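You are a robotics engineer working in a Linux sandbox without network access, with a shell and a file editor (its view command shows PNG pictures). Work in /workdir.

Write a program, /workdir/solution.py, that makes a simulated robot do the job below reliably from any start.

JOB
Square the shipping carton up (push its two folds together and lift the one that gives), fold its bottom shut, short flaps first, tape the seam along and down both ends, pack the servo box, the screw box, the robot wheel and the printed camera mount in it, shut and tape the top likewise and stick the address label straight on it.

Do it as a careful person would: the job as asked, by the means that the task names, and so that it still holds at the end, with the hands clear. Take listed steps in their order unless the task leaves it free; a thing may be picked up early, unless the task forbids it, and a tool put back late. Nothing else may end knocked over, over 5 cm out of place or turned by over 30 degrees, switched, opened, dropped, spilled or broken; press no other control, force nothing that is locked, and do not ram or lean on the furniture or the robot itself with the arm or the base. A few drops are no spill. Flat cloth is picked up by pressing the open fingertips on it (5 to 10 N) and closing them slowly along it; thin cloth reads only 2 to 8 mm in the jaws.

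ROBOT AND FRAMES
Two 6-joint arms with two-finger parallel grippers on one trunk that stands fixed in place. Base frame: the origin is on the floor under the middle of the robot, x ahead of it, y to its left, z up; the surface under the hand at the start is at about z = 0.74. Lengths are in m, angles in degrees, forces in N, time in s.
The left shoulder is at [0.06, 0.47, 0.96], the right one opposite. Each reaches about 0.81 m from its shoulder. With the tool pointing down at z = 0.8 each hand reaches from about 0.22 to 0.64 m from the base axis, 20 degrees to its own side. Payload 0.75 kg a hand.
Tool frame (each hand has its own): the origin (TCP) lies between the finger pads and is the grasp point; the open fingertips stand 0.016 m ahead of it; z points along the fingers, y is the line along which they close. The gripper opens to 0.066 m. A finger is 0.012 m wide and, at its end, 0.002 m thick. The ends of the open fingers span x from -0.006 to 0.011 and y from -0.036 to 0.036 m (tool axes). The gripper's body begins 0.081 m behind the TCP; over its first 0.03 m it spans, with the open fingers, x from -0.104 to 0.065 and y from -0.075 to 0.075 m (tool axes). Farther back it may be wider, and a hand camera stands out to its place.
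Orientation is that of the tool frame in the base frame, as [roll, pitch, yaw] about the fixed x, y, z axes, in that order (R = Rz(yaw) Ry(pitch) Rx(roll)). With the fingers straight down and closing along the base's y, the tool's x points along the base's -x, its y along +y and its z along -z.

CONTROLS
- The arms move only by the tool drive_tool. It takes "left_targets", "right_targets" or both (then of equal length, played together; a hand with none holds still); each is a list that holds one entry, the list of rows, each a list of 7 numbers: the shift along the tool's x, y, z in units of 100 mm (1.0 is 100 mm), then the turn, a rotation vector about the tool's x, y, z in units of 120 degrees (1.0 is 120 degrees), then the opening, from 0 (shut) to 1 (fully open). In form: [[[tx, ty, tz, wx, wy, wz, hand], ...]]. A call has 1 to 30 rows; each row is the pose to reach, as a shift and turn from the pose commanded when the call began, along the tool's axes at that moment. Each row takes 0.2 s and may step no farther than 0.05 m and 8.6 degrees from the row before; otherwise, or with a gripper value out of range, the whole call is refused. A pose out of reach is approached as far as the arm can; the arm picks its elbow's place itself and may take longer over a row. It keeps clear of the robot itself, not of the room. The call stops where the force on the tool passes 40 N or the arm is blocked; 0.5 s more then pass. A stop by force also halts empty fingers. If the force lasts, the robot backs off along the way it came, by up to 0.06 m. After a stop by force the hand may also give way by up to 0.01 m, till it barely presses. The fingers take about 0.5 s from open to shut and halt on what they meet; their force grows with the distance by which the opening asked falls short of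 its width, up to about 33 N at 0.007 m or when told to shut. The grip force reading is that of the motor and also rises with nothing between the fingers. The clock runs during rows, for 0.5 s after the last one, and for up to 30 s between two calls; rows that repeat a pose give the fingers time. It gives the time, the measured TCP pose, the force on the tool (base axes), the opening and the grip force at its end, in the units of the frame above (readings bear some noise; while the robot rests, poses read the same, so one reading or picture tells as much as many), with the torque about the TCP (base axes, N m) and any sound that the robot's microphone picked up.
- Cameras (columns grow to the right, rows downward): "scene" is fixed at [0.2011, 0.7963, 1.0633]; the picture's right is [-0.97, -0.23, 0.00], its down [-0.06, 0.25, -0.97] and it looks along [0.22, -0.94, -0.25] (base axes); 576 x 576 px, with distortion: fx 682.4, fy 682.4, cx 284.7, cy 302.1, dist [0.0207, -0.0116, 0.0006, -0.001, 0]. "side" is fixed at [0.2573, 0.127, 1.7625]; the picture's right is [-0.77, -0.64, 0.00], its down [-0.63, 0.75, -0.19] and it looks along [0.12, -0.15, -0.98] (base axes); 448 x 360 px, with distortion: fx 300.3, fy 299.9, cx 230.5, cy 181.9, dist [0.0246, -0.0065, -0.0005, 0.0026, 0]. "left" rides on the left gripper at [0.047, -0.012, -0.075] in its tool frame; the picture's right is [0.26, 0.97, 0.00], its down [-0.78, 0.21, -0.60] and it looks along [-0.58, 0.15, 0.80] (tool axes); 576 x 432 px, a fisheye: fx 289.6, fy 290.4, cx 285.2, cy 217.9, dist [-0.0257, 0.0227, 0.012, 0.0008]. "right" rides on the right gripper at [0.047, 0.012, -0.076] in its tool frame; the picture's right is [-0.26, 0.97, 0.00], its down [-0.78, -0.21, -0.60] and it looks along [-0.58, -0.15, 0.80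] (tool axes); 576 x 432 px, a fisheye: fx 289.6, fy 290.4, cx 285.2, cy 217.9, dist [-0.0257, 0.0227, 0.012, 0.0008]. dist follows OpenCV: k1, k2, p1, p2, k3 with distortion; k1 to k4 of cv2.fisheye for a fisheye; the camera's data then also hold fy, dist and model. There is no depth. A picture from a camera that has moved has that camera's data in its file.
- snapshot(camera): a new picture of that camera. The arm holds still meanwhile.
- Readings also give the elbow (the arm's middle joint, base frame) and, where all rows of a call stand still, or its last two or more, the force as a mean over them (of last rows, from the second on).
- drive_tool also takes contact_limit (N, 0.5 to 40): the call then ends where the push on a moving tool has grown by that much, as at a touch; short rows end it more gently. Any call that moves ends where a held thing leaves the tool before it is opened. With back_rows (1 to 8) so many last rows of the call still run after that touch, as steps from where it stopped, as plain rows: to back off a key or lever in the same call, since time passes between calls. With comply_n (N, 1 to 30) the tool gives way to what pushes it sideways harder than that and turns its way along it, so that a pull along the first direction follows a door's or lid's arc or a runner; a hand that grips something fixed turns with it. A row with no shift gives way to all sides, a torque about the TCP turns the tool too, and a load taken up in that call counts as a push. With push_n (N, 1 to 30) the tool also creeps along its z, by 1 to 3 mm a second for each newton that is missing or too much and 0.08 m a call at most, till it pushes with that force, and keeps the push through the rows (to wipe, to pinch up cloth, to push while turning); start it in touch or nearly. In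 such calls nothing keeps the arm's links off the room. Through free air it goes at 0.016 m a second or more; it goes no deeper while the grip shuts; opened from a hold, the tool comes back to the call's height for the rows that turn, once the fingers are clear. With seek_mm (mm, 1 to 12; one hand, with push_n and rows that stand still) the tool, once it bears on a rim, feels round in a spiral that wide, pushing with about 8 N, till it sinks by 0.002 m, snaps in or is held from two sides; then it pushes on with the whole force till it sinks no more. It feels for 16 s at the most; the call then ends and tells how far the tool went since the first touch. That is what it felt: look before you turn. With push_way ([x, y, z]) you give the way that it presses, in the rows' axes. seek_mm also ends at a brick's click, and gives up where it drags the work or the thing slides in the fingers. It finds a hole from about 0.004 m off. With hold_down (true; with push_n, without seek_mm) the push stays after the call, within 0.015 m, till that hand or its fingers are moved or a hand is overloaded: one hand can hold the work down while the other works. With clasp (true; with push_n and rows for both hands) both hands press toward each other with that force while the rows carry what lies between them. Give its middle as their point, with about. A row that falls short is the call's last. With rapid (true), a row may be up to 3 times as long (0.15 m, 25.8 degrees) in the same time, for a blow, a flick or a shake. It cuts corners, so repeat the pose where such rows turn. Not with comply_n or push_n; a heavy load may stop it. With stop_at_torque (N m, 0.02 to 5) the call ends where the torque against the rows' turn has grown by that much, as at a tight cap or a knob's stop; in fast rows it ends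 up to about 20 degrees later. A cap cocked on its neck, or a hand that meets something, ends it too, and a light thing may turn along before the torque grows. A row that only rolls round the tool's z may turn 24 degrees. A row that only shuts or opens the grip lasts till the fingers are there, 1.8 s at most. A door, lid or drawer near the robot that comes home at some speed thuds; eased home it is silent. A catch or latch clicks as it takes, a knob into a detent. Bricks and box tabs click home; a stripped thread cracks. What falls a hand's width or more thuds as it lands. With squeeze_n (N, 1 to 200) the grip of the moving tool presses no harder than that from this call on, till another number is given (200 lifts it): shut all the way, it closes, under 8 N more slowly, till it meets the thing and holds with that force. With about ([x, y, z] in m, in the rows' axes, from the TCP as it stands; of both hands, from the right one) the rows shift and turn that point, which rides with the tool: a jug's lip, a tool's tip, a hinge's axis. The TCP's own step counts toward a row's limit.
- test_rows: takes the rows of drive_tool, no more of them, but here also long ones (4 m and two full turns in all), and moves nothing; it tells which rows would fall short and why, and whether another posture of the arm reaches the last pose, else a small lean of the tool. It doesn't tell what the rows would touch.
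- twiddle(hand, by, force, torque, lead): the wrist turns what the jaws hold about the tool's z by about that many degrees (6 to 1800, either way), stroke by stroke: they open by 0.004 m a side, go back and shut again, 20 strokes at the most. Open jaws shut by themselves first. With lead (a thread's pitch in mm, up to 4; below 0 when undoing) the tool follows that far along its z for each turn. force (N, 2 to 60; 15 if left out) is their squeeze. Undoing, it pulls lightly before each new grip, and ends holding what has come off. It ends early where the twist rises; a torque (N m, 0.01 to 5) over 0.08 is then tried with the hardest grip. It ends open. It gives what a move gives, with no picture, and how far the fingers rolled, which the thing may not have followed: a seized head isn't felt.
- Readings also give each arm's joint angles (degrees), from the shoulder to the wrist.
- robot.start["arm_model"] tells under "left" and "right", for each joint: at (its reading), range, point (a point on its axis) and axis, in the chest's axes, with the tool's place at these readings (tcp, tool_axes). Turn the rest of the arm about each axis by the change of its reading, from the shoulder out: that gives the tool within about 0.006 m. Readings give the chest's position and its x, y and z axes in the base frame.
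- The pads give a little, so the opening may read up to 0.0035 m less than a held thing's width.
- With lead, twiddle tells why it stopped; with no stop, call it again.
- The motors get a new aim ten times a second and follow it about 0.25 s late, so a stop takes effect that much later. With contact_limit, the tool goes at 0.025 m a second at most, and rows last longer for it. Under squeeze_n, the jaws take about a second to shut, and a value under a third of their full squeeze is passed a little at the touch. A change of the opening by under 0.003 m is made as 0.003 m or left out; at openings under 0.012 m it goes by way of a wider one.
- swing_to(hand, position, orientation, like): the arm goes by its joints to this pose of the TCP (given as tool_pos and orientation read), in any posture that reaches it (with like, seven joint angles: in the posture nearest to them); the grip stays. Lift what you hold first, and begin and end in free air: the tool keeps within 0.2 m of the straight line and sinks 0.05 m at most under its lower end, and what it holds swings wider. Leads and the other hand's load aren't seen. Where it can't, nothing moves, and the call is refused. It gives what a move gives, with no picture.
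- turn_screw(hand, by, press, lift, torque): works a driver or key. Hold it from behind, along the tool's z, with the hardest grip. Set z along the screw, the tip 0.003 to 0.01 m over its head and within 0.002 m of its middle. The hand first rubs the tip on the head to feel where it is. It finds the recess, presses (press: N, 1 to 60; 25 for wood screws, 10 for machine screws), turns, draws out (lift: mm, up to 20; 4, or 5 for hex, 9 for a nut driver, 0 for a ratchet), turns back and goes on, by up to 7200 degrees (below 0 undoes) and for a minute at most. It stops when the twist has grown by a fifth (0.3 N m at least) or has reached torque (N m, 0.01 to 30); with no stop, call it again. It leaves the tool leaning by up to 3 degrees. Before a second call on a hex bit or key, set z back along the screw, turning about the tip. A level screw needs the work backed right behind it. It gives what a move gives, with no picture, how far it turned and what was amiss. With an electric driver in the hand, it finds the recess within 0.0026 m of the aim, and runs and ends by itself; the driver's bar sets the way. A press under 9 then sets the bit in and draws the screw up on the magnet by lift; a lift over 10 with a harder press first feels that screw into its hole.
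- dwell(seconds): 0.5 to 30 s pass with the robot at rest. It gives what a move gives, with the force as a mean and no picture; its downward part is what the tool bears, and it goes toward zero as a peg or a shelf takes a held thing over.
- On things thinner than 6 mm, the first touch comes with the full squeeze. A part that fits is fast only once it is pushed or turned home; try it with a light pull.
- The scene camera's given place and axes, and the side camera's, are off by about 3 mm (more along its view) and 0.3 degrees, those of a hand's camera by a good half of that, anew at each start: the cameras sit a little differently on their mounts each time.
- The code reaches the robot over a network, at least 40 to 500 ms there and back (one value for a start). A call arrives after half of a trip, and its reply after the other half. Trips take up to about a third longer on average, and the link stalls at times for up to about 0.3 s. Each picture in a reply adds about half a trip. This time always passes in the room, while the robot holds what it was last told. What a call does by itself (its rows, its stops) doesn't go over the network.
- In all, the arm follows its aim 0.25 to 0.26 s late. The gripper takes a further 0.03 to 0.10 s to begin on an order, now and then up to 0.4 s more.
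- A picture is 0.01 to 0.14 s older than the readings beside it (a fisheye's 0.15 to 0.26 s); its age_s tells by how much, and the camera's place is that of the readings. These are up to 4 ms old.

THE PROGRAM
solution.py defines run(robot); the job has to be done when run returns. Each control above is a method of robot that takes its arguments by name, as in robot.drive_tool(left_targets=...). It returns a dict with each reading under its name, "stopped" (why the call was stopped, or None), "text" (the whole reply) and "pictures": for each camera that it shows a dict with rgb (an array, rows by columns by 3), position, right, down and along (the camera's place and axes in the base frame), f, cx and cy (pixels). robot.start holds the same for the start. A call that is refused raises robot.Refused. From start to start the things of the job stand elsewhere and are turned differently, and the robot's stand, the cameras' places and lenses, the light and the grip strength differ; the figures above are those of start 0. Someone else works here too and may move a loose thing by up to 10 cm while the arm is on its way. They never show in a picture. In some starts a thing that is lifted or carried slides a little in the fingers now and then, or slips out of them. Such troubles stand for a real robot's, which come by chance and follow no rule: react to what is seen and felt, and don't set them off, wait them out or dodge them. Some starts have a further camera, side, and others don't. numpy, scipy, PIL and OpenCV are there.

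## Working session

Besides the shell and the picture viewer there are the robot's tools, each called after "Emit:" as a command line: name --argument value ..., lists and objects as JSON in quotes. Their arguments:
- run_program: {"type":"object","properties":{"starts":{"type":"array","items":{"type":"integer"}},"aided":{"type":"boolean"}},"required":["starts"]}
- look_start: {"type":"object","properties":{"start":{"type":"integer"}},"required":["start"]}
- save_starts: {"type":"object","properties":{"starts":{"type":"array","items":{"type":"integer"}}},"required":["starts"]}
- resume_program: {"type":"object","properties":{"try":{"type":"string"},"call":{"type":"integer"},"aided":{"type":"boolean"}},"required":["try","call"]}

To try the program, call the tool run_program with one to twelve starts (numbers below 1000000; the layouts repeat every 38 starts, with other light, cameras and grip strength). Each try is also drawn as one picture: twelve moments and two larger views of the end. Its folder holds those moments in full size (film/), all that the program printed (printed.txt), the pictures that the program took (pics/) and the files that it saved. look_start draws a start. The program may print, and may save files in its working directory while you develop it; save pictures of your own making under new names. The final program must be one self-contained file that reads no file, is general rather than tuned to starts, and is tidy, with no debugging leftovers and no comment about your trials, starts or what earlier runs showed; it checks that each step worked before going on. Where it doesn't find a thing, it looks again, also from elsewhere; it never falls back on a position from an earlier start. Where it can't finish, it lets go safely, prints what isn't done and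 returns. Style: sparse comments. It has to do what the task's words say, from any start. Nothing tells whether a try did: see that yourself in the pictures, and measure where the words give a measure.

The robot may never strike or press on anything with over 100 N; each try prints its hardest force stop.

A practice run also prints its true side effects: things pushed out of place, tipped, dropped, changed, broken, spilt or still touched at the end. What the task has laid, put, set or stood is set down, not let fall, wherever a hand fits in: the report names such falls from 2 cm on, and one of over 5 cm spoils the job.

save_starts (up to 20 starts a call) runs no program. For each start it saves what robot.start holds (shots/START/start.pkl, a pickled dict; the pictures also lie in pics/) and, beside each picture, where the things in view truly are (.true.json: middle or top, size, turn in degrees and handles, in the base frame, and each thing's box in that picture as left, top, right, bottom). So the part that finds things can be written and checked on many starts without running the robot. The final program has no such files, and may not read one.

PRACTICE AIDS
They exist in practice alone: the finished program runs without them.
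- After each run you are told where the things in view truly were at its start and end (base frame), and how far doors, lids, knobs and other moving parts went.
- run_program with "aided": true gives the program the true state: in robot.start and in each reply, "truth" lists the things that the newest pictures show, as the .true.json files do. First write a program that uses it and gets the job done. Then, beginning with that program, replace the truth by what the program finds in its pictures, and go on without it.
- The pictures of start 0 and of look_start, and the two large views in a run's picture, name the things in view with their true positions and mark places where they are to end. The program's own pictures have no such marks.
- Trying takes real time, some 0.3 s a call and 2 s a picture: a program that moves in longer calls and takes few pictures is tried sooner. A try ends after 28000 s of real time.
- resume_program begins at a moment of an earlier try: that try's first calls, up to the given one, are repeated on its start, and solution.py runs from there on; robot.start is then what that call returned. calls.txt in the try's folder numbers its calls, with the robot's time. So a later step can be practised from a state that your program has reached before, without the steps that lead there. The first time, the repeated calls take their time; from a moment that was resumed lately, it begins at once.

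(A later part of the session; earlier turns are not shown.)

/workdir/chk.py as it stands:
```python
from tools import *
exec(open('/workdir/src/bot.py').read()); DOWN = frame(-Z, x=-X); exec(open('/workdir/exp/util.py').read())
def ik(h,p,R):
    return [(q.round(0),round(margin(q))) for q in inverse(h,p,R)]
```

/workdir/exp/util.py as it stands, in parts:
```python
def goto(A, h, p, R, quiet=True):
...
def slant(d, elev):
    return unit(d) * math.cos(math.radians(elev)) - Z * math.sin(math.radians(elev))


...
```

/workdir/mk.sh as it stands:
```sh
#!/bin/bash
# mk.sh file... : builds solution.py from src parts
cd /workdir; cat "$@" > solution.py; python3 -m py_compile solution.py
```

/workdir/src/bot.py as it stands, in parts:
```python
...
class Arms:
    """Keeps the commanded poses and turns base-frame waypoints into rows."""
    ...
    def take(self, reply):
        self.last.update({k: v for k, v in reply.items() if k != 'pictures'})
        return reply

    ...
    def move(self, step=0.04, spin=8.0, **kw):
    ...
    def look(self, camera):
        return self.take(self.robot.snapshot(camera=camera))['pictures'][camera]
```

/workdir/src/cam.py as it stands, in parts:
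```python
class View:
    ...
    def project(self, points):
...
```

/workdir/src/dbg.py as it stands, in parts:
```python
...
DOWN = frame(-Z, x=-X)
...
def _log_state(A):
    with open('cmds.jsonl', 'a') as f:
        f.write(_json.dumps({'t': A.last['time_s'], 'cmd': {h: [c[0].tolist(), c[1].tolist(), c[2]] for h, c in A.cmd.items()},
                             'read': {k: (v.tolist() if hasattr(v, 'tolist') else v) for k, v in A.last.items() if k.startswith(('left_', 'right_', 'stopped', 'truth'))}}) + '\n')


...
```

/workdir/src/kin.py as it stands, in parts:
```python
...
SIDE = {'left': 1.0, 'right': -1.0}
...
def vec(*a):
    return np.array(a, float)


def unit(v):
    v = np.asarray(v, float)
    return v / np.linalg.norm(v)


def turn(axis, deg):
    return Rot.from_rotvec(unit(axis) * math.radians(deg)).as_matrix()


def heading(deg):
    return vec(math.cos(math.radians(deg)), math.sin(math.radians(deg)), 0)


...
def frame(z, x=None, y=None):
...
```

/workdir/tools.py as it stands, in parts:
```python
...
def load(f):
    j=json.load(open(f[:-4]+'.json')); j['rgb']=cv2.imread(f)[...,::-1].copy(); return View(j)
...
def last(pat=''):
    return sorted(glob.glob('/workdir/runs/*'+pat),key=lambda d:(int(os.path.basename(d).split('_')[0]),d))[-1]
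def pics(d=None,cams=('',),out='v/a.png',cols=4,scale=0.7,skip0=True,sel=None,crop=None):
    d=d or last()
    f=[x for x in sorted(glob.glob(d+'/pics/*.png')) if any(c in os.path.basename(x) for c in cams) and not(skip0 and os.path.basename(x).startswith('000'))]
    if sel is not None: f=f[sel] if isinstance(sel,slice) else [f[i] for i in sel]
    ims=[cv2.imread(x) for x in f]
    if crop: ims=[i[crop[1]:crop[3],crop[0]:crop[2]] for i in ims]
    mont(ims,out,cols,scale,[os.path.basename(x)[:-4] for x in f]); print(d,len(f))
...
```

View /workdir/v/a.png

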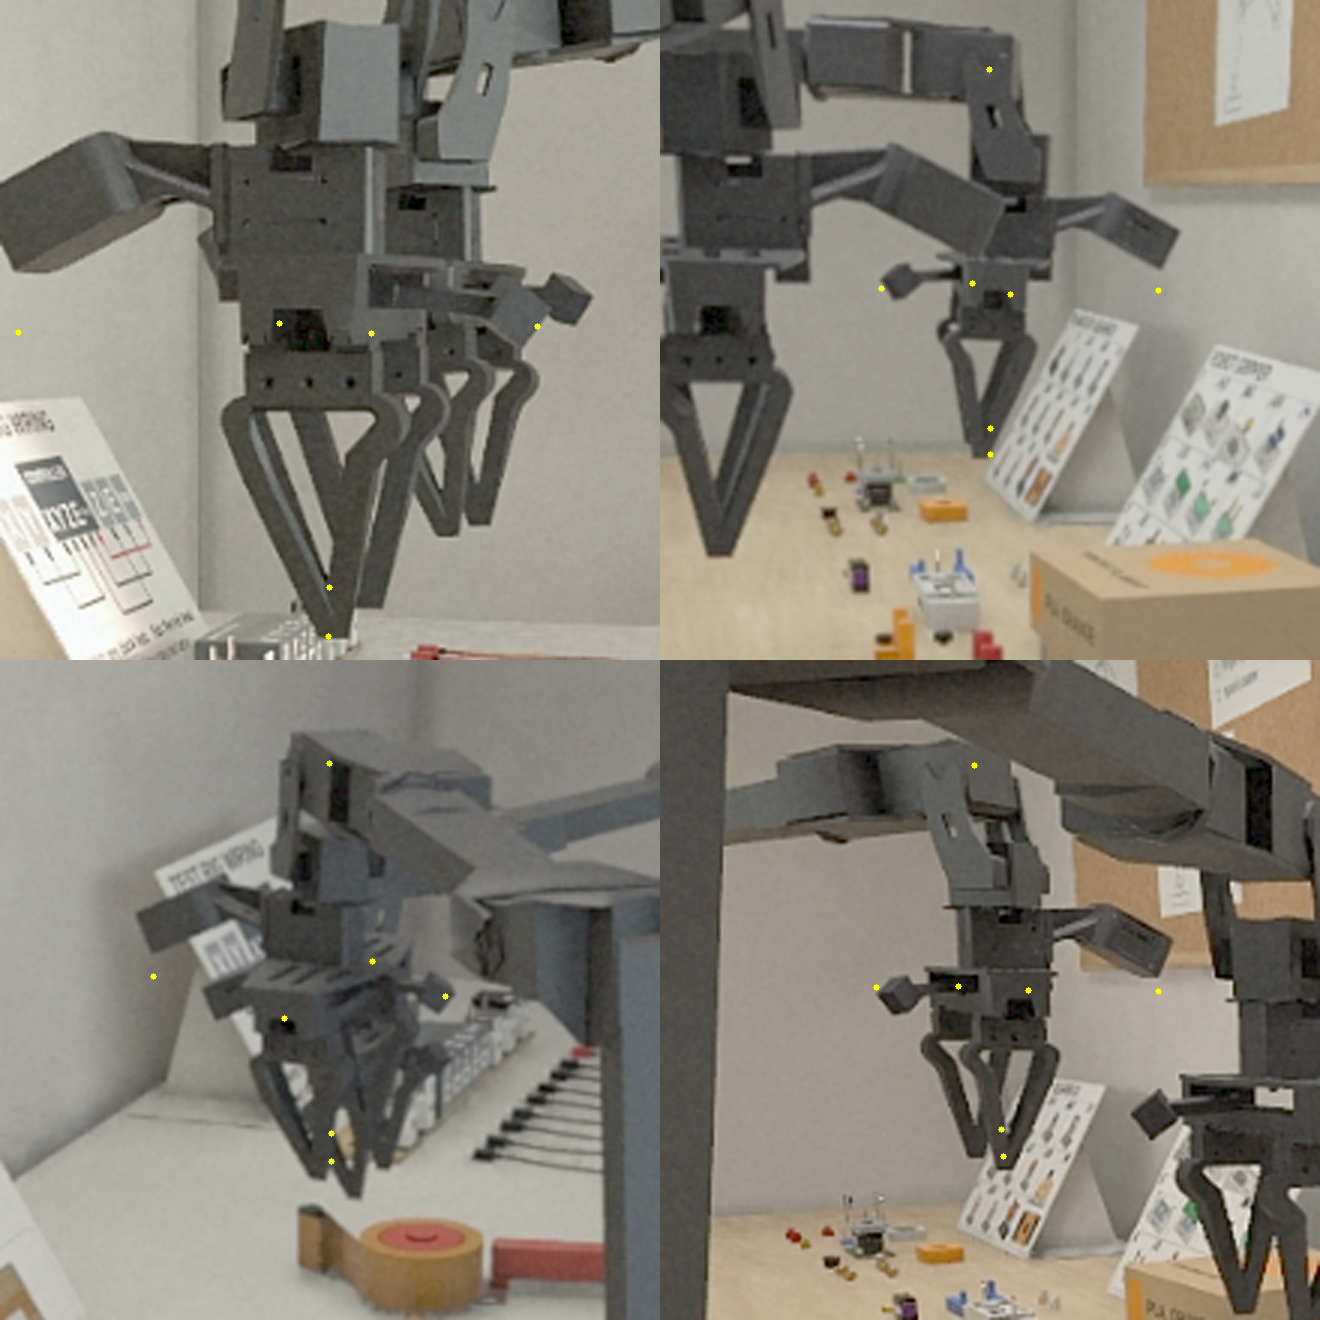

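```bash
cd /workdir; ls shots/0/pics; python3 -c "
import json
j=json.load(open('shots/0/pics/000_left.true.json'))
print({k:v for k,v in j.items() if k!='things'})
for t in j['things']: print(t)
print(json.load(open('shots/0/pics/000_left.json')))
"
```

```text
000_left.json
000_left.png
000_left.true.json
000_right.json
000_right.png
000_right.true.json
000_scene.json
000_scene.png
000_scene.true.json
000_side.json
000_side.png
000_side.true.json
{'time_s': 0.0}
{'name': 'shipping carton', 'centre': [0.427, -0.12, 0.742], 'size': [0.21, 0.101, 0.004], 'yaw': -117.0, 'tilt': 0, 'foot_top_z': [0.74, 0.743]}
{'name': 'servo box', 'centre': [0.292, 0.128, 0.754], 'size': [0.068, 0.046, 0.028], 'yaw': -13.0, 'tilt': 0, 'foot_top_z': [0.74, 0.768], 'box': [252, 15, 328, 91]}
{'name': 'shipping carton inside', 'top': [0.387, -0.1, 0.818], 'size': [0.198, 0.138], 'yaw': -117.0}
{'name': 'screw box', 'centre': [0.409, 0.29, 0.756], 'size': [0.056, 0.04, 0.032], 'yaw': 156.0, 'tilt': 0, 'foot_top_z': [0.74, 0.772], 'box': [356, 154, 414, 197]}
{'name': 'robot wheel', 'centre': [0.391, 0.151, 0.751], 'size': [0.053, 0.053, 0.022], 'yaw': 16.0, 'tilt': 0, 'foot_top_z': [0.74, 0.762], 'box': [260, 115, 308, 164]}
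{'name': 'printed camera mount', 'centre': [0.401, 0.064, 0.757], 'size': [0.048, 0.036, 0.035], 'yaw': 89.0, 'tilt': 0, 'foot_top_z': [0.74, 0.775], 'box': [183, 107, 234, 151]}
{'name': 'address label', 'centre': [0.565, 0.12, 0.815], 'size': [0.076, 0.114, 0.0], 'yaw': -64.0, 'tilt': 0, 'foot_top_z': [0.814, 0.816], 'box': [183, 238, 263, 306]}
{'name': 'shipping carton back bottom flap', 'centre': [0.28, -0.214, 0.751], 'handles': [[0.238, -0.231, 0.751]], 'moves': 'turns', 'axis': [-0.45, -0.89, 0.0], 'pivot': [0.314, -0.231, 0.751], 'now': 0.0, 'shut_open': [90.0, 0.0], 'box': [-45, -90, 136, 113]}
{'name': 'shipping carton front bottom flap', 'centre': [0.347, -0.08, 0.742], 'handles': [[0.336, -0.036, 0.742]], 'moves': 'turns', 'axis': [0.45, 0.89, 0.0], 'pivot': [0.381, -0.097, 0.742], 'now': 0.0, 'shut_open': [90.0, 0.0], 'box': [33, -31, 207, 153]}
{'name': 'shipping carton left bottom flap', 'centre': [0.364, -0.055, 0.748], 'handles': [[0.327, -0.063, 0.749]], 'moves': 'turns', 'axis': [-0.45, -0.89, 0.03], 'pivot': [0.398, -0.072, 0.748], 'now': 0.0, 'shut_open': [90.0, 0.0], 'box': [60, 7, 198, 151]}
{'name': 'shipping carton back wall', 'centre': [0.359, -0.254, 0.751], 'moves': 'turns', 'axis': [-0.89, 0.45, 0.0], 'pivot': [0.312, -0.348, 0.749], 'now': 178.0, 'shut_open': [90.0, 0.0], 'box': [-51, -39, 107, 159]}
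{'name': 'shipping carton right bottom flap', 'centre': [0.27, -0.242, 0.744], 'handles': [[0.254, -0.208, 0.744]], 'moves': 'turns', 'axis': [0.45, 0.89, -0.03], 'pivot': [0.304, -0.26, 0.744], 'now': -0.0, 'shut_open': [90.0, 0.0]}
{'name': 'shipping carton left wall', 'centre': [0.44, -0.093, 0.748], 'moves': 'turns', 'axis': [-0.89, 0.45, 0.0], 'pivot': [0.406, -0.16, 0.749], 'now': 2.0, 'shut_open': [90.0, 0.0], 'box': [48, 60, 163, 158]}
{'name': 'shipping carton back top flap', 'centre': [0.439, -0.294, 0.751], 'handles': [[0.465, -0.307, 0.751]], 'moves': 'turns', 'axis': [0.45, 0.89, 0.0], 'pivot': [0.405, -0.276, 0.751], 'now': 0.0, 'shut_open': [90.0, 0.0], 'box': [-52, 26, 73, 174]}
{'name': 'shipping carton front top flap', 'centre': [0.506, -0.16, 0.742], 'handles': [[0.533, -0.173, 0.742]], 'moves': 'turns', 'axis': [-0.45, -0.89, 0.0], 'pivot': [0.472, -0.142, 0.742], 'now': 0.0, 'shut_open': [90.0, 0.0], 'box': [43, 137, 52, 160]}
{'name': 'shipping carton left top flap', 'centre': [0.516, -0.131, 0.748], 'handles': [[0.543, -0.144, 0.748]], 'moves': 'turns', 'axis': [0.45, 0.89, -0.03], 'pivot': [0.482, -0.114, 0.748], 'now': 0.0, 'shut_open': [90.0, 0.0], 'box': [45, 131, 80, 162]}
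{'position': [0.2786, 0.1247, 1.063], 'right': [-0.2515, 0.9678, 0.0136], 'down': [0.7814, 0.1947, 0.5929], 'along': [0.5712, 0.1597, -0.8052], 'f': 289.6, 'cx': 285.2, 'cy': 217.9, 'fy': 290.4, 'dist': [-0.0257, 0.0227, 0.012, 0.0008], 'model': 'fisheye', 'age_s': 0.166}
```

```bash
cd /workdir; cat > calib.py <<'EOF'
from tools import *
import itertools, copy
def corners(t):
    n=t['name']
    if n in ('servo box','screw box','address label'):
        s=np.array(t['size']); R=turn(Z,t['yaw'])
        return np.array(t['centre'])+np.array(list(itertools.product((-.5,.5),repeat=3)))*s@R.T
    if n=='robot wheel':
        a=np.radians(np.arange(0,360,10)); r=0.0265
        return np.array(t['centre'])+np.array([[r*np.cos(x),r*np.sin(x),z] for x in a for z in (-.011,.011)])
    if n.endswith('flap') and 'now' in t:
        ax=unit(t['axis']); d=unit(np.array(t['centre'])-t['pivot']); d=unit(d-ax*(ax@d)); nn=np.cross(ax,d)
        L=0.102 if ('front' in n or 'back' in n) else 0.072
        return np.array([np.array(t['centre'])+a*L*ax+b*0.037*d+c*0.0015*nn for a,b,c in itertools.product((-1,1),repeat=3)])
def fitcam(v,things,prior=(0.01,6)):
    obs=[(corners(t),t['box'],t['name']) for t in things if 'box' in t and corners(t) is not None]
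    e0,A0=v.eye.copy(),v.axes.copy(); w=copy.copy(v)
    def res(x):
        w.eye=e0+x[:3]; w.axes=Rot.from_rotvec(x[3:]).as_matrix()@A0
        r=[]
        for P,b,n in obs:
            q=w.project(P); r+=list(np.r_[q.min(0),q.max(0)]-b)
        return np.r_[r,x[:3]/prior[0],x[3:]/math.radians(prior[1])]
    s=least_squares(res,np.zeros(6),loss='soft_l1')
    return s.x,res(s.x)[:-6].reshape(-1,4),obs,np.linalg.inv(s.jac.T@s.jac)
if __name__=='__main__':
  for s in range(12):
    for c in ('left','right','scene'):
        f='shots/%d/pics/000_%s'%(s,c); v=load(f+'.png'); T=json.load(open(f+'.true.json'))['things']
        x,r,obs,C=fitcam(v,T)
        print(s,c,(x[:3]*1000).round(1),np.degrees(x[3:]).round(2),'n',len(obs),'med',np.median(np.abs(r)).round(2),'sd',(np.sqrt(np.diag(C))[:3]*1000).round(1))
        if s==0:
            for o,rr in zip(obs,r): print('     ',o[2],rr.round(1))
EOF
python3 calib.py
```

```text
0 left [-22.3 -16.5  -9.2] [ 0.73 -4.32  2.51] n 10 med 7.13 sd [4.1 2.5 2.5]
      servo box [ 2.3 -3.4  3.9  1.1]
      screw box [-0.1  1.  -1.6 15.5]
      robot wheel [ 1.1 -1.3  0.8 -0.9]
      address label [-0.3  0.1 -1.6 -9.8]
      shipping carton back bottom flap [  0.4  23.4 -50.  -42.5]
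      shipping carton front bottom flap [  3.9  23.8 -19.5 -20.3]
      shipping carton left bottom flap [  4.3  14.6 -13.5 -14.8]
      shipping carton back top flap [ -0.4  34.8 -29.8  -6.7]
      shipping carton front top flap [-29.5 -27.8  72.2  53.8]
      shipping carton left top flap [-7.5  0.  44.3 52. ]
0 right [-21.4   0.3 -16.7] [ 1.4  -1.78 -4.46] n 10 med 3.84 sd [4.  2.3 3.4]
      servo box [31.4 15.  -7.  -9.6]
      screw box [16.2 15.2 -0.6 -0.1]
      robot wheel [11.7 11.   1.  -0.6]
      address label [-12.2 -52.1  18.   -0.2]
      shipping carton back bottom flap [ 2.7 15.1  0.3 -8.9]
      shipping carton front bottom flap [-7.9 -1.3 -0.5 12.7]
      shipping carton left bottom flap [ 1.8  1.2 -0.9 -0.3]
      shipping carton back top flap [-5.4  5.9 -0.5  0. ]
      shipping carton front top flap [-40.2  -5.   22.6  -1.9]
      shipping carton left top flap [-1.9  1.4  0.7 -2.1]
0 scene [ 2.4  2.6 -3. ] [0.02 0.25 0.05] n 11 med 0.55 sd [2.2 1.8 2.6]
      servo box [-0.4  0.   0.6  0.7]
      screw box [-0.3 -0.8  0.6  1. ]
      robot wheel [ 0.5 -0.1 -0.7 -0.1]
      address label [ 0.6 -0.5 -0.5 -0.5]
      shipping carton back bottom flap [ 0.3  0.3 -0.1 -0.6]
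      shipping carton front bottom flap [-9.2 -9.  -0.2 -0.5]
      shipping carton left bottom flap [ 0.6  0.7 -0.2 -0.2]
      shipping carton right bottom flap [-36.5  -8.3  -0.5   0.8]
      shipping carton back top flap [-0.   0.2  0.8  1. ]
      shipping carton front top flap [  0.3 -28.1  92.7   1. ]
      shipping carton left top flap [-0.2  1.3  0.2  1.1]
1 left [-14.7  10.7 -14.5] [-3.8  -2.57  0.05] n 10 med 5.89 sd [6.4 4.8 5.2]
1 right [-20.7   1.3 -21.2] [-2.53 -6.02  3.1 ] n 10 med 4.73 sd [4.6 2.2 2.7]
1 scene [-0.5 -1.5  6.9] [ 0.27  0.35 -0.14] n 11 med 0.63 sd [4.3 3.4 5. ]
2 left [ 8.  -2.   0.8] [ 0.23  2.23 -0.19] n 7 med 2.86 sd [4.4 5.  3.1]
2 right [ -9.4 -15.  -23.2] [ 1.88 -3.21 -0.07] n 9 med 3.74 sd [3.7 3.6 1.9]
2 scene [ 6.5 -3.5 -5.3] [-0.09  0.18  0.28] n 9 med 0.55 sd [2.6 2.2 3.6]
3 left [-2.6 -5.6 -4.9] [ 0.68 -1.72  3.28] n 8 med 2.74 sd [7.  4.6 3.9]
3 right [-11.3  -6.5 -14.9] [ 0.3  -1.15 -4.81] n 10 med 2.68 sd [3.1 2.7 1.6]
3 scene [ 2.1 -0.6  0.6] [-0.17 -0.04 -0.2 ] n 10 med 0.44 sd [3.6 4.9 4.7]
4 left [-1.6 21.   0. ] [-2.29  1.3  -6.23] n 8 med 14.53 sd [7.5 8.9 4.5]
4 right [-7.  -0.2 -7.4] [ 3.67 -0.12  0.23] n 7 med 0.94 sd [4.8 3.7 2.7]
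4 scene [ 0.4 -0.6 -0.1] [-0.11 -0.05 -0.26] n 9 med 0.4 sd [3.5 2.8 4.8]
5 left [-21.3  -6.7  -5. ] [-1.62 -5.29 -1.31] n 10 med 4.66 sd [4.9 3.6 2.3]
5 right [-0.7  5.  -3.6] [-0.48  0.84 -5.9 ] n 10 med 3.41 sd [5.9 4.9 3.6]
5 scene [ 1.8 -3.8 -3.7] [-0.08 -0.31 -0.02] n 10 med 0.46 sd [4.1 3.  4.9]
6 left [  0.2 -36.3  -7.1] [4.16 1.44 2.89] n 8 med 1.88 sd [5.4 3.6 4.3]
6 right [-12.3   3.6 -15.6] [-0.69 -5.41  0.32] n 10 med 2.89 sd [4.1 2.6 2.3]
6 scene [ 3.   1.  -1.6] [-0.2  -0.07 -0.12] n 11 med 0.49 sd [3.1 1.8 3.4]
7 left [-6.1 -6.8 -5.9] [ 0.3  -0.11  2.86] n 9 med 1.8 sd [8.4 4.4 4.1]
7 right [-65.8   3.4 -31.8] [ -0.69 -10.57  -2.92] n 9 med 4.28 sd [9.2 5.6 4.3]
7 scene [ 16.1 -18.6  21.1] [-0.39  0.37  0.96] n 9 med 0.4 sd [8.  7.  8.6]
8 left [-10.6 -19.   -0.4] [-1.78 -1.36  4.77] n 9 med 4.51 sd [10.3  3.6  6.3]
8 right [-30.8 -10.3 -28.2] [ 1.73 -3.96 -7.16] n 10 med 7.47 sd [7.4 6.5 6.2]
8 scene [ 0.1 -0.7  1.1] [ 0.24  0.4  -0.27] n 11 med 0.51 sd [2.6 1.7 2.8]
9 left [-20.6 -22.7  -8.1] [ 1.92 -3.17 -1.14] n 10 med 7.55 sd [13.2  3.8  6. ]
9 right [-38.  -26.7 -25.4] [ 4.8  -8.24  0.06] n 10 med 6.96 sd [3.6 1.8 1.2]
9 scene [ 1.6  9.  -0.8] [-0.3   0.13 -0.1 ] n 11 med 0.37 sd [5.7 5.3 6.8]
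10 left [  8.7 -19.5  -1. ] [ 1.81 -3.78  3.78] n 8 med 4.93 sd [6.6 4.8 3.7]
10 right [-41.4   3.5 -14.8] [-0.38 -5.19 -4.01] n 10 med 3.74 sd [6.  3.2 2.4]
10 scene [-1.9 -1.7 -3.5] [-0.41 -0.23 -0.36] n 9 med 0.39 sd [3.8 2.5 4.2]
11 left [-17.2  -5.9  -9. ] [-0.53 -1.7   0.58] n 9 med 1.74 sd [6.9 4.3 4. ]
11 right [-31.9  10.7  -3.9] [-0.64 -3.88  1.91] n 7 med 5.9 sd [10.4  3.5  8.1]
11 scene [ 1.2  5.2 -1. ] [-0.15  0.06  0.39] n 9 med 0.48 sd [3.5 3.3 3.7]
```

```bash
cd /workdir; cat > exp/e20.py <<'EOF'


def cal_poses(h):
    s = SIDE[h]
    c = vec(0.42, -0.17 if h == 'right' else 0.0, 0.74)
    out = []
    for az, el, roll, dist in ((90, 55, 0, 0.22), (90, 40, 0, 0.24), (60, 70, 0, 0.25), (0, 90, 0, 0.28), (0, 105, 0, 0.3), (0, 60, 0, 0.25), (45, 90, 0, 0.25),
                               (90, 90, 0, 0.22), (120, 75, 0, 0.22), (90, 60, 90, 0.22), (90, 60, -90, 0.22), (60, 60, 180, 0.25), (-60, 100, 0, 0.25), (90, 55, 0, 0.22)):
        d = heading(-s * az)
        R = frame(slant(d, el), y=np.cross(Z, d)) @ turn(Z, roll * s)
        out.append((c + (dist + 0.02) * Z - d * 0.06 * (el < 80) + R[:, 0] * vec(1, 1, 0) * 0.06, R))
    return out


def run(robot):
    A = Arms(robot)
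    t0 = time.time()
    park = {h: (vec(0.3, 0.42 * SIDE[h], 1.05), DOWN) for h in SIDE}
    A.move(**{h: [park[h]] for h in SIDE})
    for h in SIDE:
        A.look(h); _log_state(A)
    for h in ('right', 'left'):
        for p, R in cal_poses(h):
            if goto(A, h, p, R):
                A.take(robot.dwell(seconds=0.5))
                A.look(h); _log_state(A)
        goto(A, h, *park[h])
    A.look('scene'); _log_state(A)
    print('wall', t0, time.time(), A.last['time_s'])
EOF
python3 -c "
from chk import *
exec(open('exp/e20.py').read())
for h in SIDE:
    for p,R in cal_poses(h): print(h,p.round(2),ik(h,p,R))
"; ./mk.sh src/kin.py src/bot.py src/cam.py src/dbg.py exp/util.py exp/e20.py
```

```text
left [0.42 0.11 0.98] [(array([ 34.,  18.,  89.,  34.,  57., -70.]), 52), (array([  34.,   18.,   89., -146.,  -57.,  110.]), 29)]
left [0.42 0.1  1.  ] [(array([ 31.,  16.,  94.,  55.,  53., -87.]), 54), (array([  31.,   16.,   94., -125.,  -53.,   93.]), 50)]
left [0.36 0.1  1.01] [(array([ 49.,  10.,  88.,   4.,  62., -12.]), 60), (array([  49.,   10.,   88., -176.,  -62.,  168.]), -1)]
left [0.36 0.   1.04] []
left [0.36 0.   1.06] []
left [0.31 0.   1.01] [(array([ 73.,  28.,  65., -29.,  79.,  76.]), 42), (array([  73.,   28.,   65.,  151.,  -79., -104.]), 24)]
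left [0.38 0.04 1.01] [(array([ 53.,  40.,  39.,  -0., 101.,   8.]), 25), (array([  53.,   40.,   39., -180., -101., -172.]), -5)]
left [0.42 0.06 0.98] [(array([ 49.,  43.,  39.,  -0.,  98., -41.]), 25), (array([  49.,   43.,   39., -180.,  -98.,  139.]), -5)]
left [0.48 0.1  0.98] [(array([ 36.,  44.,  38.,  15.,  96., -82.]), 24), (array([  36.,   44.,   38., -165.,  -96.,   98.]), 9)]
left [0.48 0.06 0.98] [(array([  36.,   35.,   58.,   25.,   70., -149.]), 26), (array([  36.,   35.,   58., -155.,  -70.,   31.]), 20)]
left [0.36 0.06 0.98] [(array([46., 16., 89., 25., 55., 35.]), 54), (array([  46.,   16.,   89., -155.,  -55., -145.]), 20)]
left [0.42 0.01 1.01] [(array([ 51.,  26.,  68.,   5.,  57., 169.]), 6), (array([  51.,   26.,   68., -175.,  -57.,  -11.]), 0)]
left [ 0.39 -0.05  1.01] []
left [0.42 0.11 0.98] [(array([ 34.,  18.,  89.,  34.,  57., -70.]), 52), (array([  34.,   18.,   89., -146.,  -57.,  110.]), 29)]
right [ 0.42 -0.28  0.98] [(array([ 12.,   6., 106.,  38.,  66., -93.]), 60), (array([  12.,    6.,  106., -142.,  -66.,   87.]), 33)]
right [ 0.42 -0.27  1.  ] [(array([   8.,    6.,  109.,   54.,   69., -105.]), 57), (array([   8.,    6.,  109., -126.,  -69.,   75.]), 36)]
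right [ 0.36 -0.27  1.01] [(array([ 28.,  -9., 113.,  12.,  60., -37.]), 65), (array([  28.,   -9.,  113., -168.,  -60.,  143.]), 7)]
right [ 0.36 -0.17  1.04] [(array([45., 13., 77.,  0., 90., 45.]), 36), (array([  45.,   13.,   77., -180.,  -90., -135.]), -5)]
right [ 0.36 -0.17  1.06] [(array([ 40.,  22.,  61.,  10., 108.,  43.]), 18), (array([  40.,   22.,   61., -170., -108., -137.]), -3)]
right [ 0.31 -0.17  1.01] [(array([ 64.,  -3., 108., -30.,  64.,  75.]), 62), (array([  64.,   -3.,  108.,  150.,  -64., -105.]), 25)]
right [ 0.38 -0.21  1.01] [(array([39., 10., 87., -0., 83., -6.]), 43), (array([  39.,   10.,   87., -180.,  -83.,  174.]), -5)]
right [ 0.42 -0.23  0.98] [(array([ 34.,  15.,  85.,  -0.,  80., -56.]), 46), (array([  34.,   15.,   85., -180.,  -80.,  124.]), -5)]
right [ 0.48 -0.27  0.98] [(array([  19.,   23.,   74.,   15.,   86., -103.]), 40), (array([  19.,   23.,   74., -165.,  -86.,   77.]), 10)]
right [ 0.48 -0.23  0.98] [(array([  18.,   18.,   86.,   31.,   69., -171.]), 4), (array([  18.,   18.,   86., -149.,  -69.,    9.]), 26)]
right [ 0.36 -0.23  0.98] [(array([ 25.,  -2., 113.,  32.,  59.,  11.]), 65), (array([  25.,   -2.,  113., -148.,  -59., -169.]), 6)]
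right [ 0.42 -0.18  1.01] [(array([ 34.,   3., 101.,  17.,  50., 146.]), 29), (array([  34.,    3.,  101., -163.,  -50.,  -34.]), 12)]
right [ 0.39 -0.12  1.01] [(array([ 43.,  23.,  68.,  10.,  87., 102.]), 39), (array([  43.,   23.,   68., -170.,  -87.,  -78.]), 5)]
right [ 0.42 -0.28  0.98] [(array([ 12.,   6., 106.,  38.,  66., -93.]), 60), (array([  12.,    6.,  106., -142.,  -66.,   87.]), 33)]
```

Emit:
run_program --starts '[1,6,12,21]' --aided true

```text
start 1: the program ran to its end; ended at 90 s after 81 calls; force stops 0; side effects: none; picture: runs/043_start1/film.png
truly, at the start (base frame, m): shipping carton middle [0.392, -0.043, 0.742], turned -77.0 degrees; servo box middle [0.318, 0.176, 0.754], turned -115.0 degrees; shipping carton inside top [0.349, -0.053, 0.818], turned -77.0 degrees; screw box middle [0.414, 0.184, 0.756], turned -37.0 degrees; robot wheel middle [0.418, 0.288, 0.751], turned 68.0 degrees; printed camera mount middle [0.33, 0.297, 0.757], turned 37.0 degrees; address label middle [0.592, 0.253, 0.815], turned -87.0 degrees; shipping carton left bottom flap middle [0.303, -0.032, 0.748], turned to 0.0 degrees (shut 90.0, open 0.0); shipping carton front bottom flap middle [0.305, -0.062, 0.742], turned to 0.0 degrees (shut 90.0, open 0.0); shipping carton left wall middle [0.385, -0.013, 0.748], turned to 2.0 degrees (shut 90.0, open 0.0); shipping carton back bottom flap middle [0.339, -0.208, 0.751], turned to 0.0 degrees (shut 90.0, open 0.0); shipping carton back wall middle [0.425, -0.189, 0.751], turned to 178.0 degrees (shut 90.0, open 0.0); shipping carton right bottom flap middle [0.349, -0.237, 0.744], turned to -0.0 degrees (shut 90.0, open 0.0); shipping carton left top flap middle [0.468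, 0.005, 0.748], turned to 0.0 degrees (shut 90.0, open 0.0); shipping carton front top flap middle [0.479, -0.023, 0.742], turned to 0.0 degrees (shut 90.0, open 0.0); shipping carton back top flap middle [0.512, -0.169, 0.751], turned to 0.0 degrees (shut 90.0, open 0.0)
truly, at the end (base frame, m): shipping carton middle [0.392, -0.043, 0.742], turned -77.0 degrees; servo box middle [0.318, 0.176, 0.754], turned -115.0 degrees; shipping carton inside top [0.349, -0.053, 0.818], turned -77.0 degrees; screw box middle [0.414, 0.184, 0.756], turned -37.0 degrees; robot wheel middle [0.418, 0.288, 0.751], turned 68.0 degrees; printed camera mount middle [0.33, 0.297, 0.757], turned 37.0 degrees; address label middle [0.592, 0.253, 0.815], turned -87.0 degrees; red tape gun middle [0.498, -0.405, 0.769], turned -5.0 degrees; shipping carton right bottom flap middle [0.349, -0.237, 0.744], turned to -0.0 degrees (shut 90.0, open 0.0); shipping carton back bottom flap middle [0.339, -0.208, 0.751], turned to 0.0 degrees (shut 90.0, open 0.0); shipping carton back wall middle [0.425, -0.189, 0.751], turned to 178.0 degrees (shut 90.0, open 0.0); shipping carton back top flap middle [0.512, -0.169, 0.751], turned to 0.0 degrees (shut 90.0, open 0.0); label feeder middle [0.618, 0.255, 0.777], turned -87.0 degrees
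truly, parts that move: shipping carton left bottom flap turns from 90 (shut) to 0 (open) degrees: 0 at the start, 0 to 0 on the way, 0 at the end; shipping carton front bottom flap turns from 90 (shut) to 0 (open) degrees: 0 at the start, 0 to 0 on the way, 0 at the end; shipping carton left wall turns from 90 (shut) to 0 (open) degrees: 2 at the start, 2 to 2 on the way, 2 at the end; shipping carton back bottom flap turns from 90 (shut) to 0 (open) degrees: 0 at the start, 0 to 0 on the way, 0 at the end; shipping carton back wall turns from 90 (shut) to 0 (open) degrees: 178 at the start, 178 to 178 on the way, 178 at the end; shipping carton right bottom flap turns from 90 (shut) to 0 (open) degrees: -0 at the start, -0 to -0 on the way, -0 at the end; shipping carton left top flap turns from 90 (shut) to 0 (open) degrees: 0 at the start, 0 to 0 on the way, 0 at the end; shipping carton front top flap turns from 90 (shut) to 0 (open) degrees: 0 at the start, 0 to 0 on the way, 0 at the end
no ik [0.36 0.   1.04] []
no ik [0.362 0.    1.06 ] []
no ik [ 0.3905 -0.0512  1.01  ] []
wall 1798551467.368724 1798551554.5454106 90.1

start 6: the program ran to its end; ended at 84 s after 81 calls; force stops 0; side effects: none; picture: runs/043_start6/film.png
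truly, at the start (base frame, m): shipping carton middle [0.455, -0.089, 0.742], turned -97.0 degrees; servo box middle [0.33, 0.134, 0.754], turned 110.0 degrees; shipping carton inside top [0.411, -0.083, 0.818], turned -97.0 degrees; screw box middle [0.418, 0.093, 0.756], turned -174.0 degrees; robot wheel middle [0.502, 0.194, 0.751], turned 94.0 degrees; printed camera mount middle [0.439, 0.312, 0.757], turned 21.0 degrees; address label middle [0.617, 0.147, 0.815], turned -77.0 degrees; shipping carton left bottom flap middle [0.374, -0.049, 0.748], turned to 0.0 degrees (shut 90.0, open 0.0); shipping carton front bottom flap middle [0.367, -0.078, 0.742], turned to 0.0 degrees (shut 90.0, open 0.0); shipping carton left wall middle [0.459, -0.059, 0.748], turned to 2.0 degrees (shut 90.0, open 0.0); shipping carton back bottom flap middle [0.349, -0.227, 0.751], turned to 0.0 degrees (shut 90.0, open 0.0); shipping carton back wall middle [0.438, -0.237, 0.751], turned to 178.0 degrees (shut 90.0, open 0.0); shipping carton right bottom flap middle [0.35, -0.257, 0.744], turned to -0.0 degrees (shut 90.0, open 0.0); shipping carton left top flap middle [0.543, -0.069, 0.748], turned to 0.0 degrees (shut 90.0, open 0.0); shipping carton front top flap middle [0.543, -0.099, 0.742], turned to 0.0 degrees (shut 90.0, open 0.0); shipping carton back top flap middle [0.526, -0.248, 0.751], turned to 0.0 degrees (shut 90.0, open 0.0)
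truly, at the end (base frame, m): shipping carton middle [0.455, -0.089, 0.742], turned -97.0 degrees; servo box middle [0.33, 0.134, 0.754], turned 110.0 degrees; shipping carton inside top [0.411, -0.083, 0.818], turned -97.0 degrees; screw box middle [0.418, 0.093, 0.756], turned -174.0 degrees; robot wheel middle [0.502, 0.194, 0.751], turned 94.0 degrees; printed camera mount middle [0.439, 0.312, 0.757], turned 21.0 degrees; address label middle [0.617, 0.147, 0.815], turned -77.0 degrees; shipping carton right bottom flap middle [0.35, -0.257, 0.744], turned to -0.0 degrees (shut 90.0, open 0.0); shipping carton back bottom flap middle [0.349, -0.227, 0.751], turned to 0.0 degrees (shut 90.0, open 0.0); red tape gun middle [0.497, -0.515, 0.769], turned -7.0 degrees; shipping carton back wall middle [0.438, -0.237, 0.751], turned to 178.0 degrees (shut 90.0, open 0.0); shipping carton back top flap middle [0.526, -0.248, 0.751], turned to 0.0 degrees (shut 90.0, open 0.0)
truly, parts that move: shipping carton left bottom flap turns from 90 (shut) to 0 (open) degrees: 0 at the start, 0 to 0 on the way, 0 at the end; shipping carton front bottom flap turns from 90 (shut) to 0 (open) degrees: 0 at the start, 0 to 0 on the way, 0 at the end; shipping carton left wall turns from 90 (shut) to 0 (open) degrees: 2 at the start, 2 to 2 on the way, 2 at the end; shipping carton back bottom flap turns from 90 (shut) to 0 (open) degrees: 0 at the start, 0 to 0 on the way, 0 at the end; shipping carton back wall turns from 90 (shut) to 0 (open) degrees: 178 at the start, 178 to 178 on the way, 178 at the end; shipping carton right bottom flap turns from 90 (shut) to 0 (open) degrees: -0 at the start, -0 to -0 on the way, -0 at the end; shipping carton left top flap turns from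 90 (shut) to 0 (open) degrees: 0 at the start, 0 to 0 on the way, 0 at the end; shipping carton front top flap turns from 90 (shut) to 0 (open) degrees: 0 at the start, 0 to 0 on the way, 0 at the end
no ik [0.36 0.   1.04] []
no ik [0.362 0.    1.06 ] []
no ik [ 0.3905 -0.0512  1.01  ] []
wall 1798551467.3458235 1798551556.8310754 83.9

start 12: the program ran to its end; ended at 94 s after 81 calls; force stops 0; side effects: none; picture: runs/043_start12/film.png
truly, at the start (base frame, m): shipping carton middle [0.42, -0.156, 0.742], turned -90.0 degrees; servo box middle [0.352, 0.071, 0.754], turned 174.0 degrees; shipping carton inside top [0.375, -0.156, 0.818], turned -90.0 degrees; screw box middle [0.35, -0.006, 0.756], turned -94.0 degrees; robot wheel middle [0.465, 0.078, 0.751], turned -90.0 degrees; printed camera mount middle [0.556, 0.154, 0.757], turned 26.0 degrees; address label middle [0.566, 0.05, 0.815], turned -91.0 degrees; shipping carton left bottom flap middle [0.335, -0.126, 0.748], turned to 0.0 degrees (shut 90.0, open 0.0); shipping carton front bottom flap middle [0.331, -0.156, 0.742], turned to 0.0 degrees (shut 90.0, open 0.0); shipping carton left wall middle [0.42, -0.126, 0.748], turned to 2.0 degrees (shut 90.0, open 0.0); shipping carton back bottom flap middle [0.331, -0.306, 0.751], turned to 0.0 degrees (shut 90.0, open 0.0); shipping carton back wall middle [0.42, -0.306, 0.751], turned to 178.0 degrees (shut 90.0, open 0.0); shipping carton left top flap middle [0.505, -0.126, 0.748], turned to 0.0 degrees (shut 90.0, open 0.0); shipping carton front top flap middle [0.509, -0.156, 0.742], turned to 0.0 degrees (shut 90.0, open 0.0); shipping carton back top flap middle [0.509, -0.306, 0.751], turned to 0.0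 degrees (shut 90.0, open 0.0); label feeder middle [0.592, 0.05, 0.777], turned -91.0 degrees
truly, at the end (base frame, m): shipping carton middle [0.42, -0.156, 0.742], turned -90.0 degrees; servo box middle [0.352, 0.071, 0.754], turned 174.0 degrees; shipping carton inside top [0.375, -0.156, 0.818], turned -90.0 degrees; screw box middle [0.35, -0.006, 0.756], turned -94.0 degrees; robot wheel middle [0.465, 0.078, 0.751], turned -90.0 degrees; printed camera mount middle [0.556, 0.154, 0.757], turned 26.0 degrees; address label middle [0.566, 0.05, 0.815], turned -91.0 degrees; shipping carton back bottom flap middle [0.331, -0.306, 0.751], turned to 0.0 degrees (shut 90.0, open 0.0); shipping carton back wall middle [0.42, -0.306, 0.751], turned to 178.0 degrees (shut 90.0, open 0.0); shipping carton back top flap middle [0.509, -0.306, 0.751], turned to 0.0 degrees (shut 90.0, open 0.0); red tape gun middle [0.478, -0.599, 0.769], turned 2.0 degrees; shipping carton front bottom flap middle [0.331, -0.156, 0.742], turned to 0.0 degrees (shut 90.0, open 0.0); shipping carton left bottom flap middle [0.335, -0.126, 0.748], turned to 0.0 degrees (shut 90.0, open 0.0); shipping carton left wall middle [0.42, -0.126, 0.748], turned to 2.0 degrees (shut 90.0, open 0.0)
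truly, parts that move: shipping carton left bottom flap turns from 90 (shut) to 0 (open) degrees: 0 at the start, 0 to 0 on the way, 0 at the end; shipping carton front bottom flap turns from 90 (shut) to 0 (open) degrees: 0 at the start, 0 to 0 on the way, 0 at the end; shipping carton left wall turns from 90 (shut) to 0 (open) degrees: 2 at the start, 2 to 2 on the way, 2 at the end; shipping carton back bottom flap turns from 90 (shut) to 0 (open) degrees: 0 at the start, 0 to 0 on the way, 0 at the end; shipping carton back wall turns from 90 (shut) to 0 (open) degrees: 178 at the start, 178 to 178 on the way, 178 at the end; shipping carton left top flap turns from 90 (shut) to 0 (open) degrees: 0 at the start, 0 to 0 on the way, 0 at the end; shipping carton front top flap turns from 90 (shut) to 0 (open) degrees: 0 at the start, 0 to 0 on the way, 0 at the end; shipping carton back top flap turns from 90 (shut) to 0 (open) degrees: 0 at the start, 0 to 0 on the way, 0 at the end
no ik [0.36 0.   1.04] []
no ik [0.362 0.    1.06 ] []
no ik [ 0.3905 -0.0512  1.01  ] []
wall 1798551468.20462 1798551558.2261336 93.5

start 21: the program ran to its end; ended at 102 s after 81 calls; force stops 0; side effects: none; picture: runs/043_start21/film.png
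truly, at the start (base frame, m): shipping carton middle [0.455, -0.196, 0.742], turned -91.0 degrees; servo box middle [0.361, -0.001, 0.754], turned -91.0 degrees; shipping carton inside top [0.41, -0.195, 0.818], turned -91.0 degrees; screw box middle [0.4, 0.213, 0.756], turned 101.0 degrees; robot wheel middle [0.384, 0.101, 0.751], turned -41.0 degrees; printed camera mount middle [0.334, 0.189, 0.757], turned 163.0 degrees; address label middle [0.54, 0.05, 0.815], turned -90.0 degrees; shipping carton left bottom flap middle [0.37, -0.164, 0.748], turned to 0.0 degrees (shut 90.0, open 0.0); shipping carton front bottom flap middle [0.366, -0.194, 0.742], turned to 0.0 degrees (shut 90.0, open 0.0); shipping carton left wall middle [0.455, -0.165, 0.748], turned to 2.0 degrees (shut 90.0, open 0.0); shipping carton back bottom flap middle [0.364, -0.344, 0.751], turned to 0.0 degrees (shut 90.0, open 0.0); shipping carton back wall middle [0.453, -0.345, 0.751], turned to 178.0 degrees (shut 90.0, open 0.0); shipping carton right bottom flap middle [0.368, -0.375, 0.744], turned to -0.0 degrees (shut 90.0, open 0.0); shipping carton right wall middle [0.453, -0.376, 0.744], turned to 2.0 degrees (shut 90.0, open 0.0); shipping carton left top flap middle [0.54, -0.166, 0.748], turned to 0.0 degrees (shut 90.0, open 0.0); shipping carton front top flap middle [0.544, -0.197, 0.742], turned to 0.0 degrees (shut 90.0, open 0.0)
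truly, at the end (base frame, m): shipping carton middle [0.455, -0.196, 0.742], turned -91.0 degrees; servo box middle [0.361, -0.001, 0.754], turned -91.0 degrees; shipping carton inside top [0.41, -0.195, 0.818], turned -91.0 degrees; screw box middle [0.4, 0.213, 0.756], turned 101.0 degrees; robot wheel middle [0.384, 0.101, 0.751], turned -41.0 degrees; printed camera mount middle [0.334, 0.189, 0.757], turned 163.0 degrees; address label middle [0.54, 0.05, 0.815], turned -90.0 degrees; shipping carton back bottom flap middle [0.364, -0.344, 0.751], turned to 0.0 degrees (shut 90.0, open 0.0); shipping carton right bottom flap middle [0.368, -0.375, 0.744], turned to -0.0 degrees (shut 90.0, open 0.0); shipping carton back wall middle [0.453, -0.345, 0.751], turned to 178.0 degrees (shut 90.0, open 0.0); shipping carton right wall middle [0.453, -0.376, 0.744], turned to 2.0 degrees (shut 90.0, open 0.0); red tape gun middle [0.444, -0.566, 0.769], turned 10.0 degrees; shipping carton front bottom flap middle [0.366, -0.194, 0.742], turned to 0.0 degrees (shut 90.0, open 0.0); shipping carton right top flap middle [0.537, -0.377, 0.744], turned to -0.0 degrees (shut 90.0, open 0.0); shipping carton back top flap middle [0.542, -0.347, 0.751], turned to 0.0 degrees (shut 90.0, open 0.0); shipping carton left bottom flap middle [0.37, -0.164, 0.748], turned to 0.0 degrees (shut 90.0, open 0.0)
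truly, parts that move: shipping carton left bottom flap turns from 90 (shut) to 0 (open) degrees: 0 at the start, 0 to 0 on the way, 0 at the end; shipping carton front bottom flap turns from 90 (shut) to 0 (open) degrees: 0 at the start, 0 to 0 on the way, 0 at the end; shipping carton left wall turns from 90 (shut) to 0 (open) degrees: 2 at the start, 2 to 2 on the way, 2 at the end; shipping carton back bottom flap turns from 90 (shut) to 0 (open) degrees: 0 at the start, 0 to 0 on the way, 0 at the end; shipping carton back wall turns from 90 (shut) to 0 (open) degrees: 178 at the start, 178 to 178 on the way, 178 at the end; shipping carton right bottom flap turns from 90 (shut) to 0 (open) degrees: -0 at the start, -0 to -0 on the way, -0 at the end; shipping carton right wall turns from 90 (shut) to 0 (open) degrees: 2 at the start, 2 to 2 on the way, 2 at the end; shipping carton left top flap turns from 90 (shut) to 0 (open) degrees: 0 at the start, 0 to 0 on the way, 0 at the end
no ik [0.36 0.   1.04] []
no ik [0.362 0.    1.06 ] []
no ik [ 0.3905 -0.0512  1.01  ] []
wall 1798551468.123587 1798551564.4308875 102.0
```

```bash
cd /workdir; ls runs | tail -4; grep -h wall runs/04[3-6]*/printed.txt
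```

```text
043_start1
043_start12
043_start21
043_start6
wall 1798551467.368724 1798551554.5454106 90.1
wall 1798551468.20462 1798551558.2261336 93.5
wall 1798551468.123587 1798551564.4308875 102.0
wall 1798551467.3458235 1798551556.8310754 83.9
```

```bash
cd /workdir; python3 -c "
from tools import *
pics('runs/043_start6',('left','right'),cols=5,scale=0.55)
"; ls runs/043_start6/pics | head -20
```

```text
runs/043_start6 27
000_left.json
000_left.png
000_right.json
000_right.png
000_scene.json
000_scene.png
000_side.json
000_side.png
002_left.json
002_left.png
003_right.json
003_right.png
007_right.json
007_right.png
010_right.json
010_right.png
014_right.json
014_right.png
017_right.json
017_right.png
```

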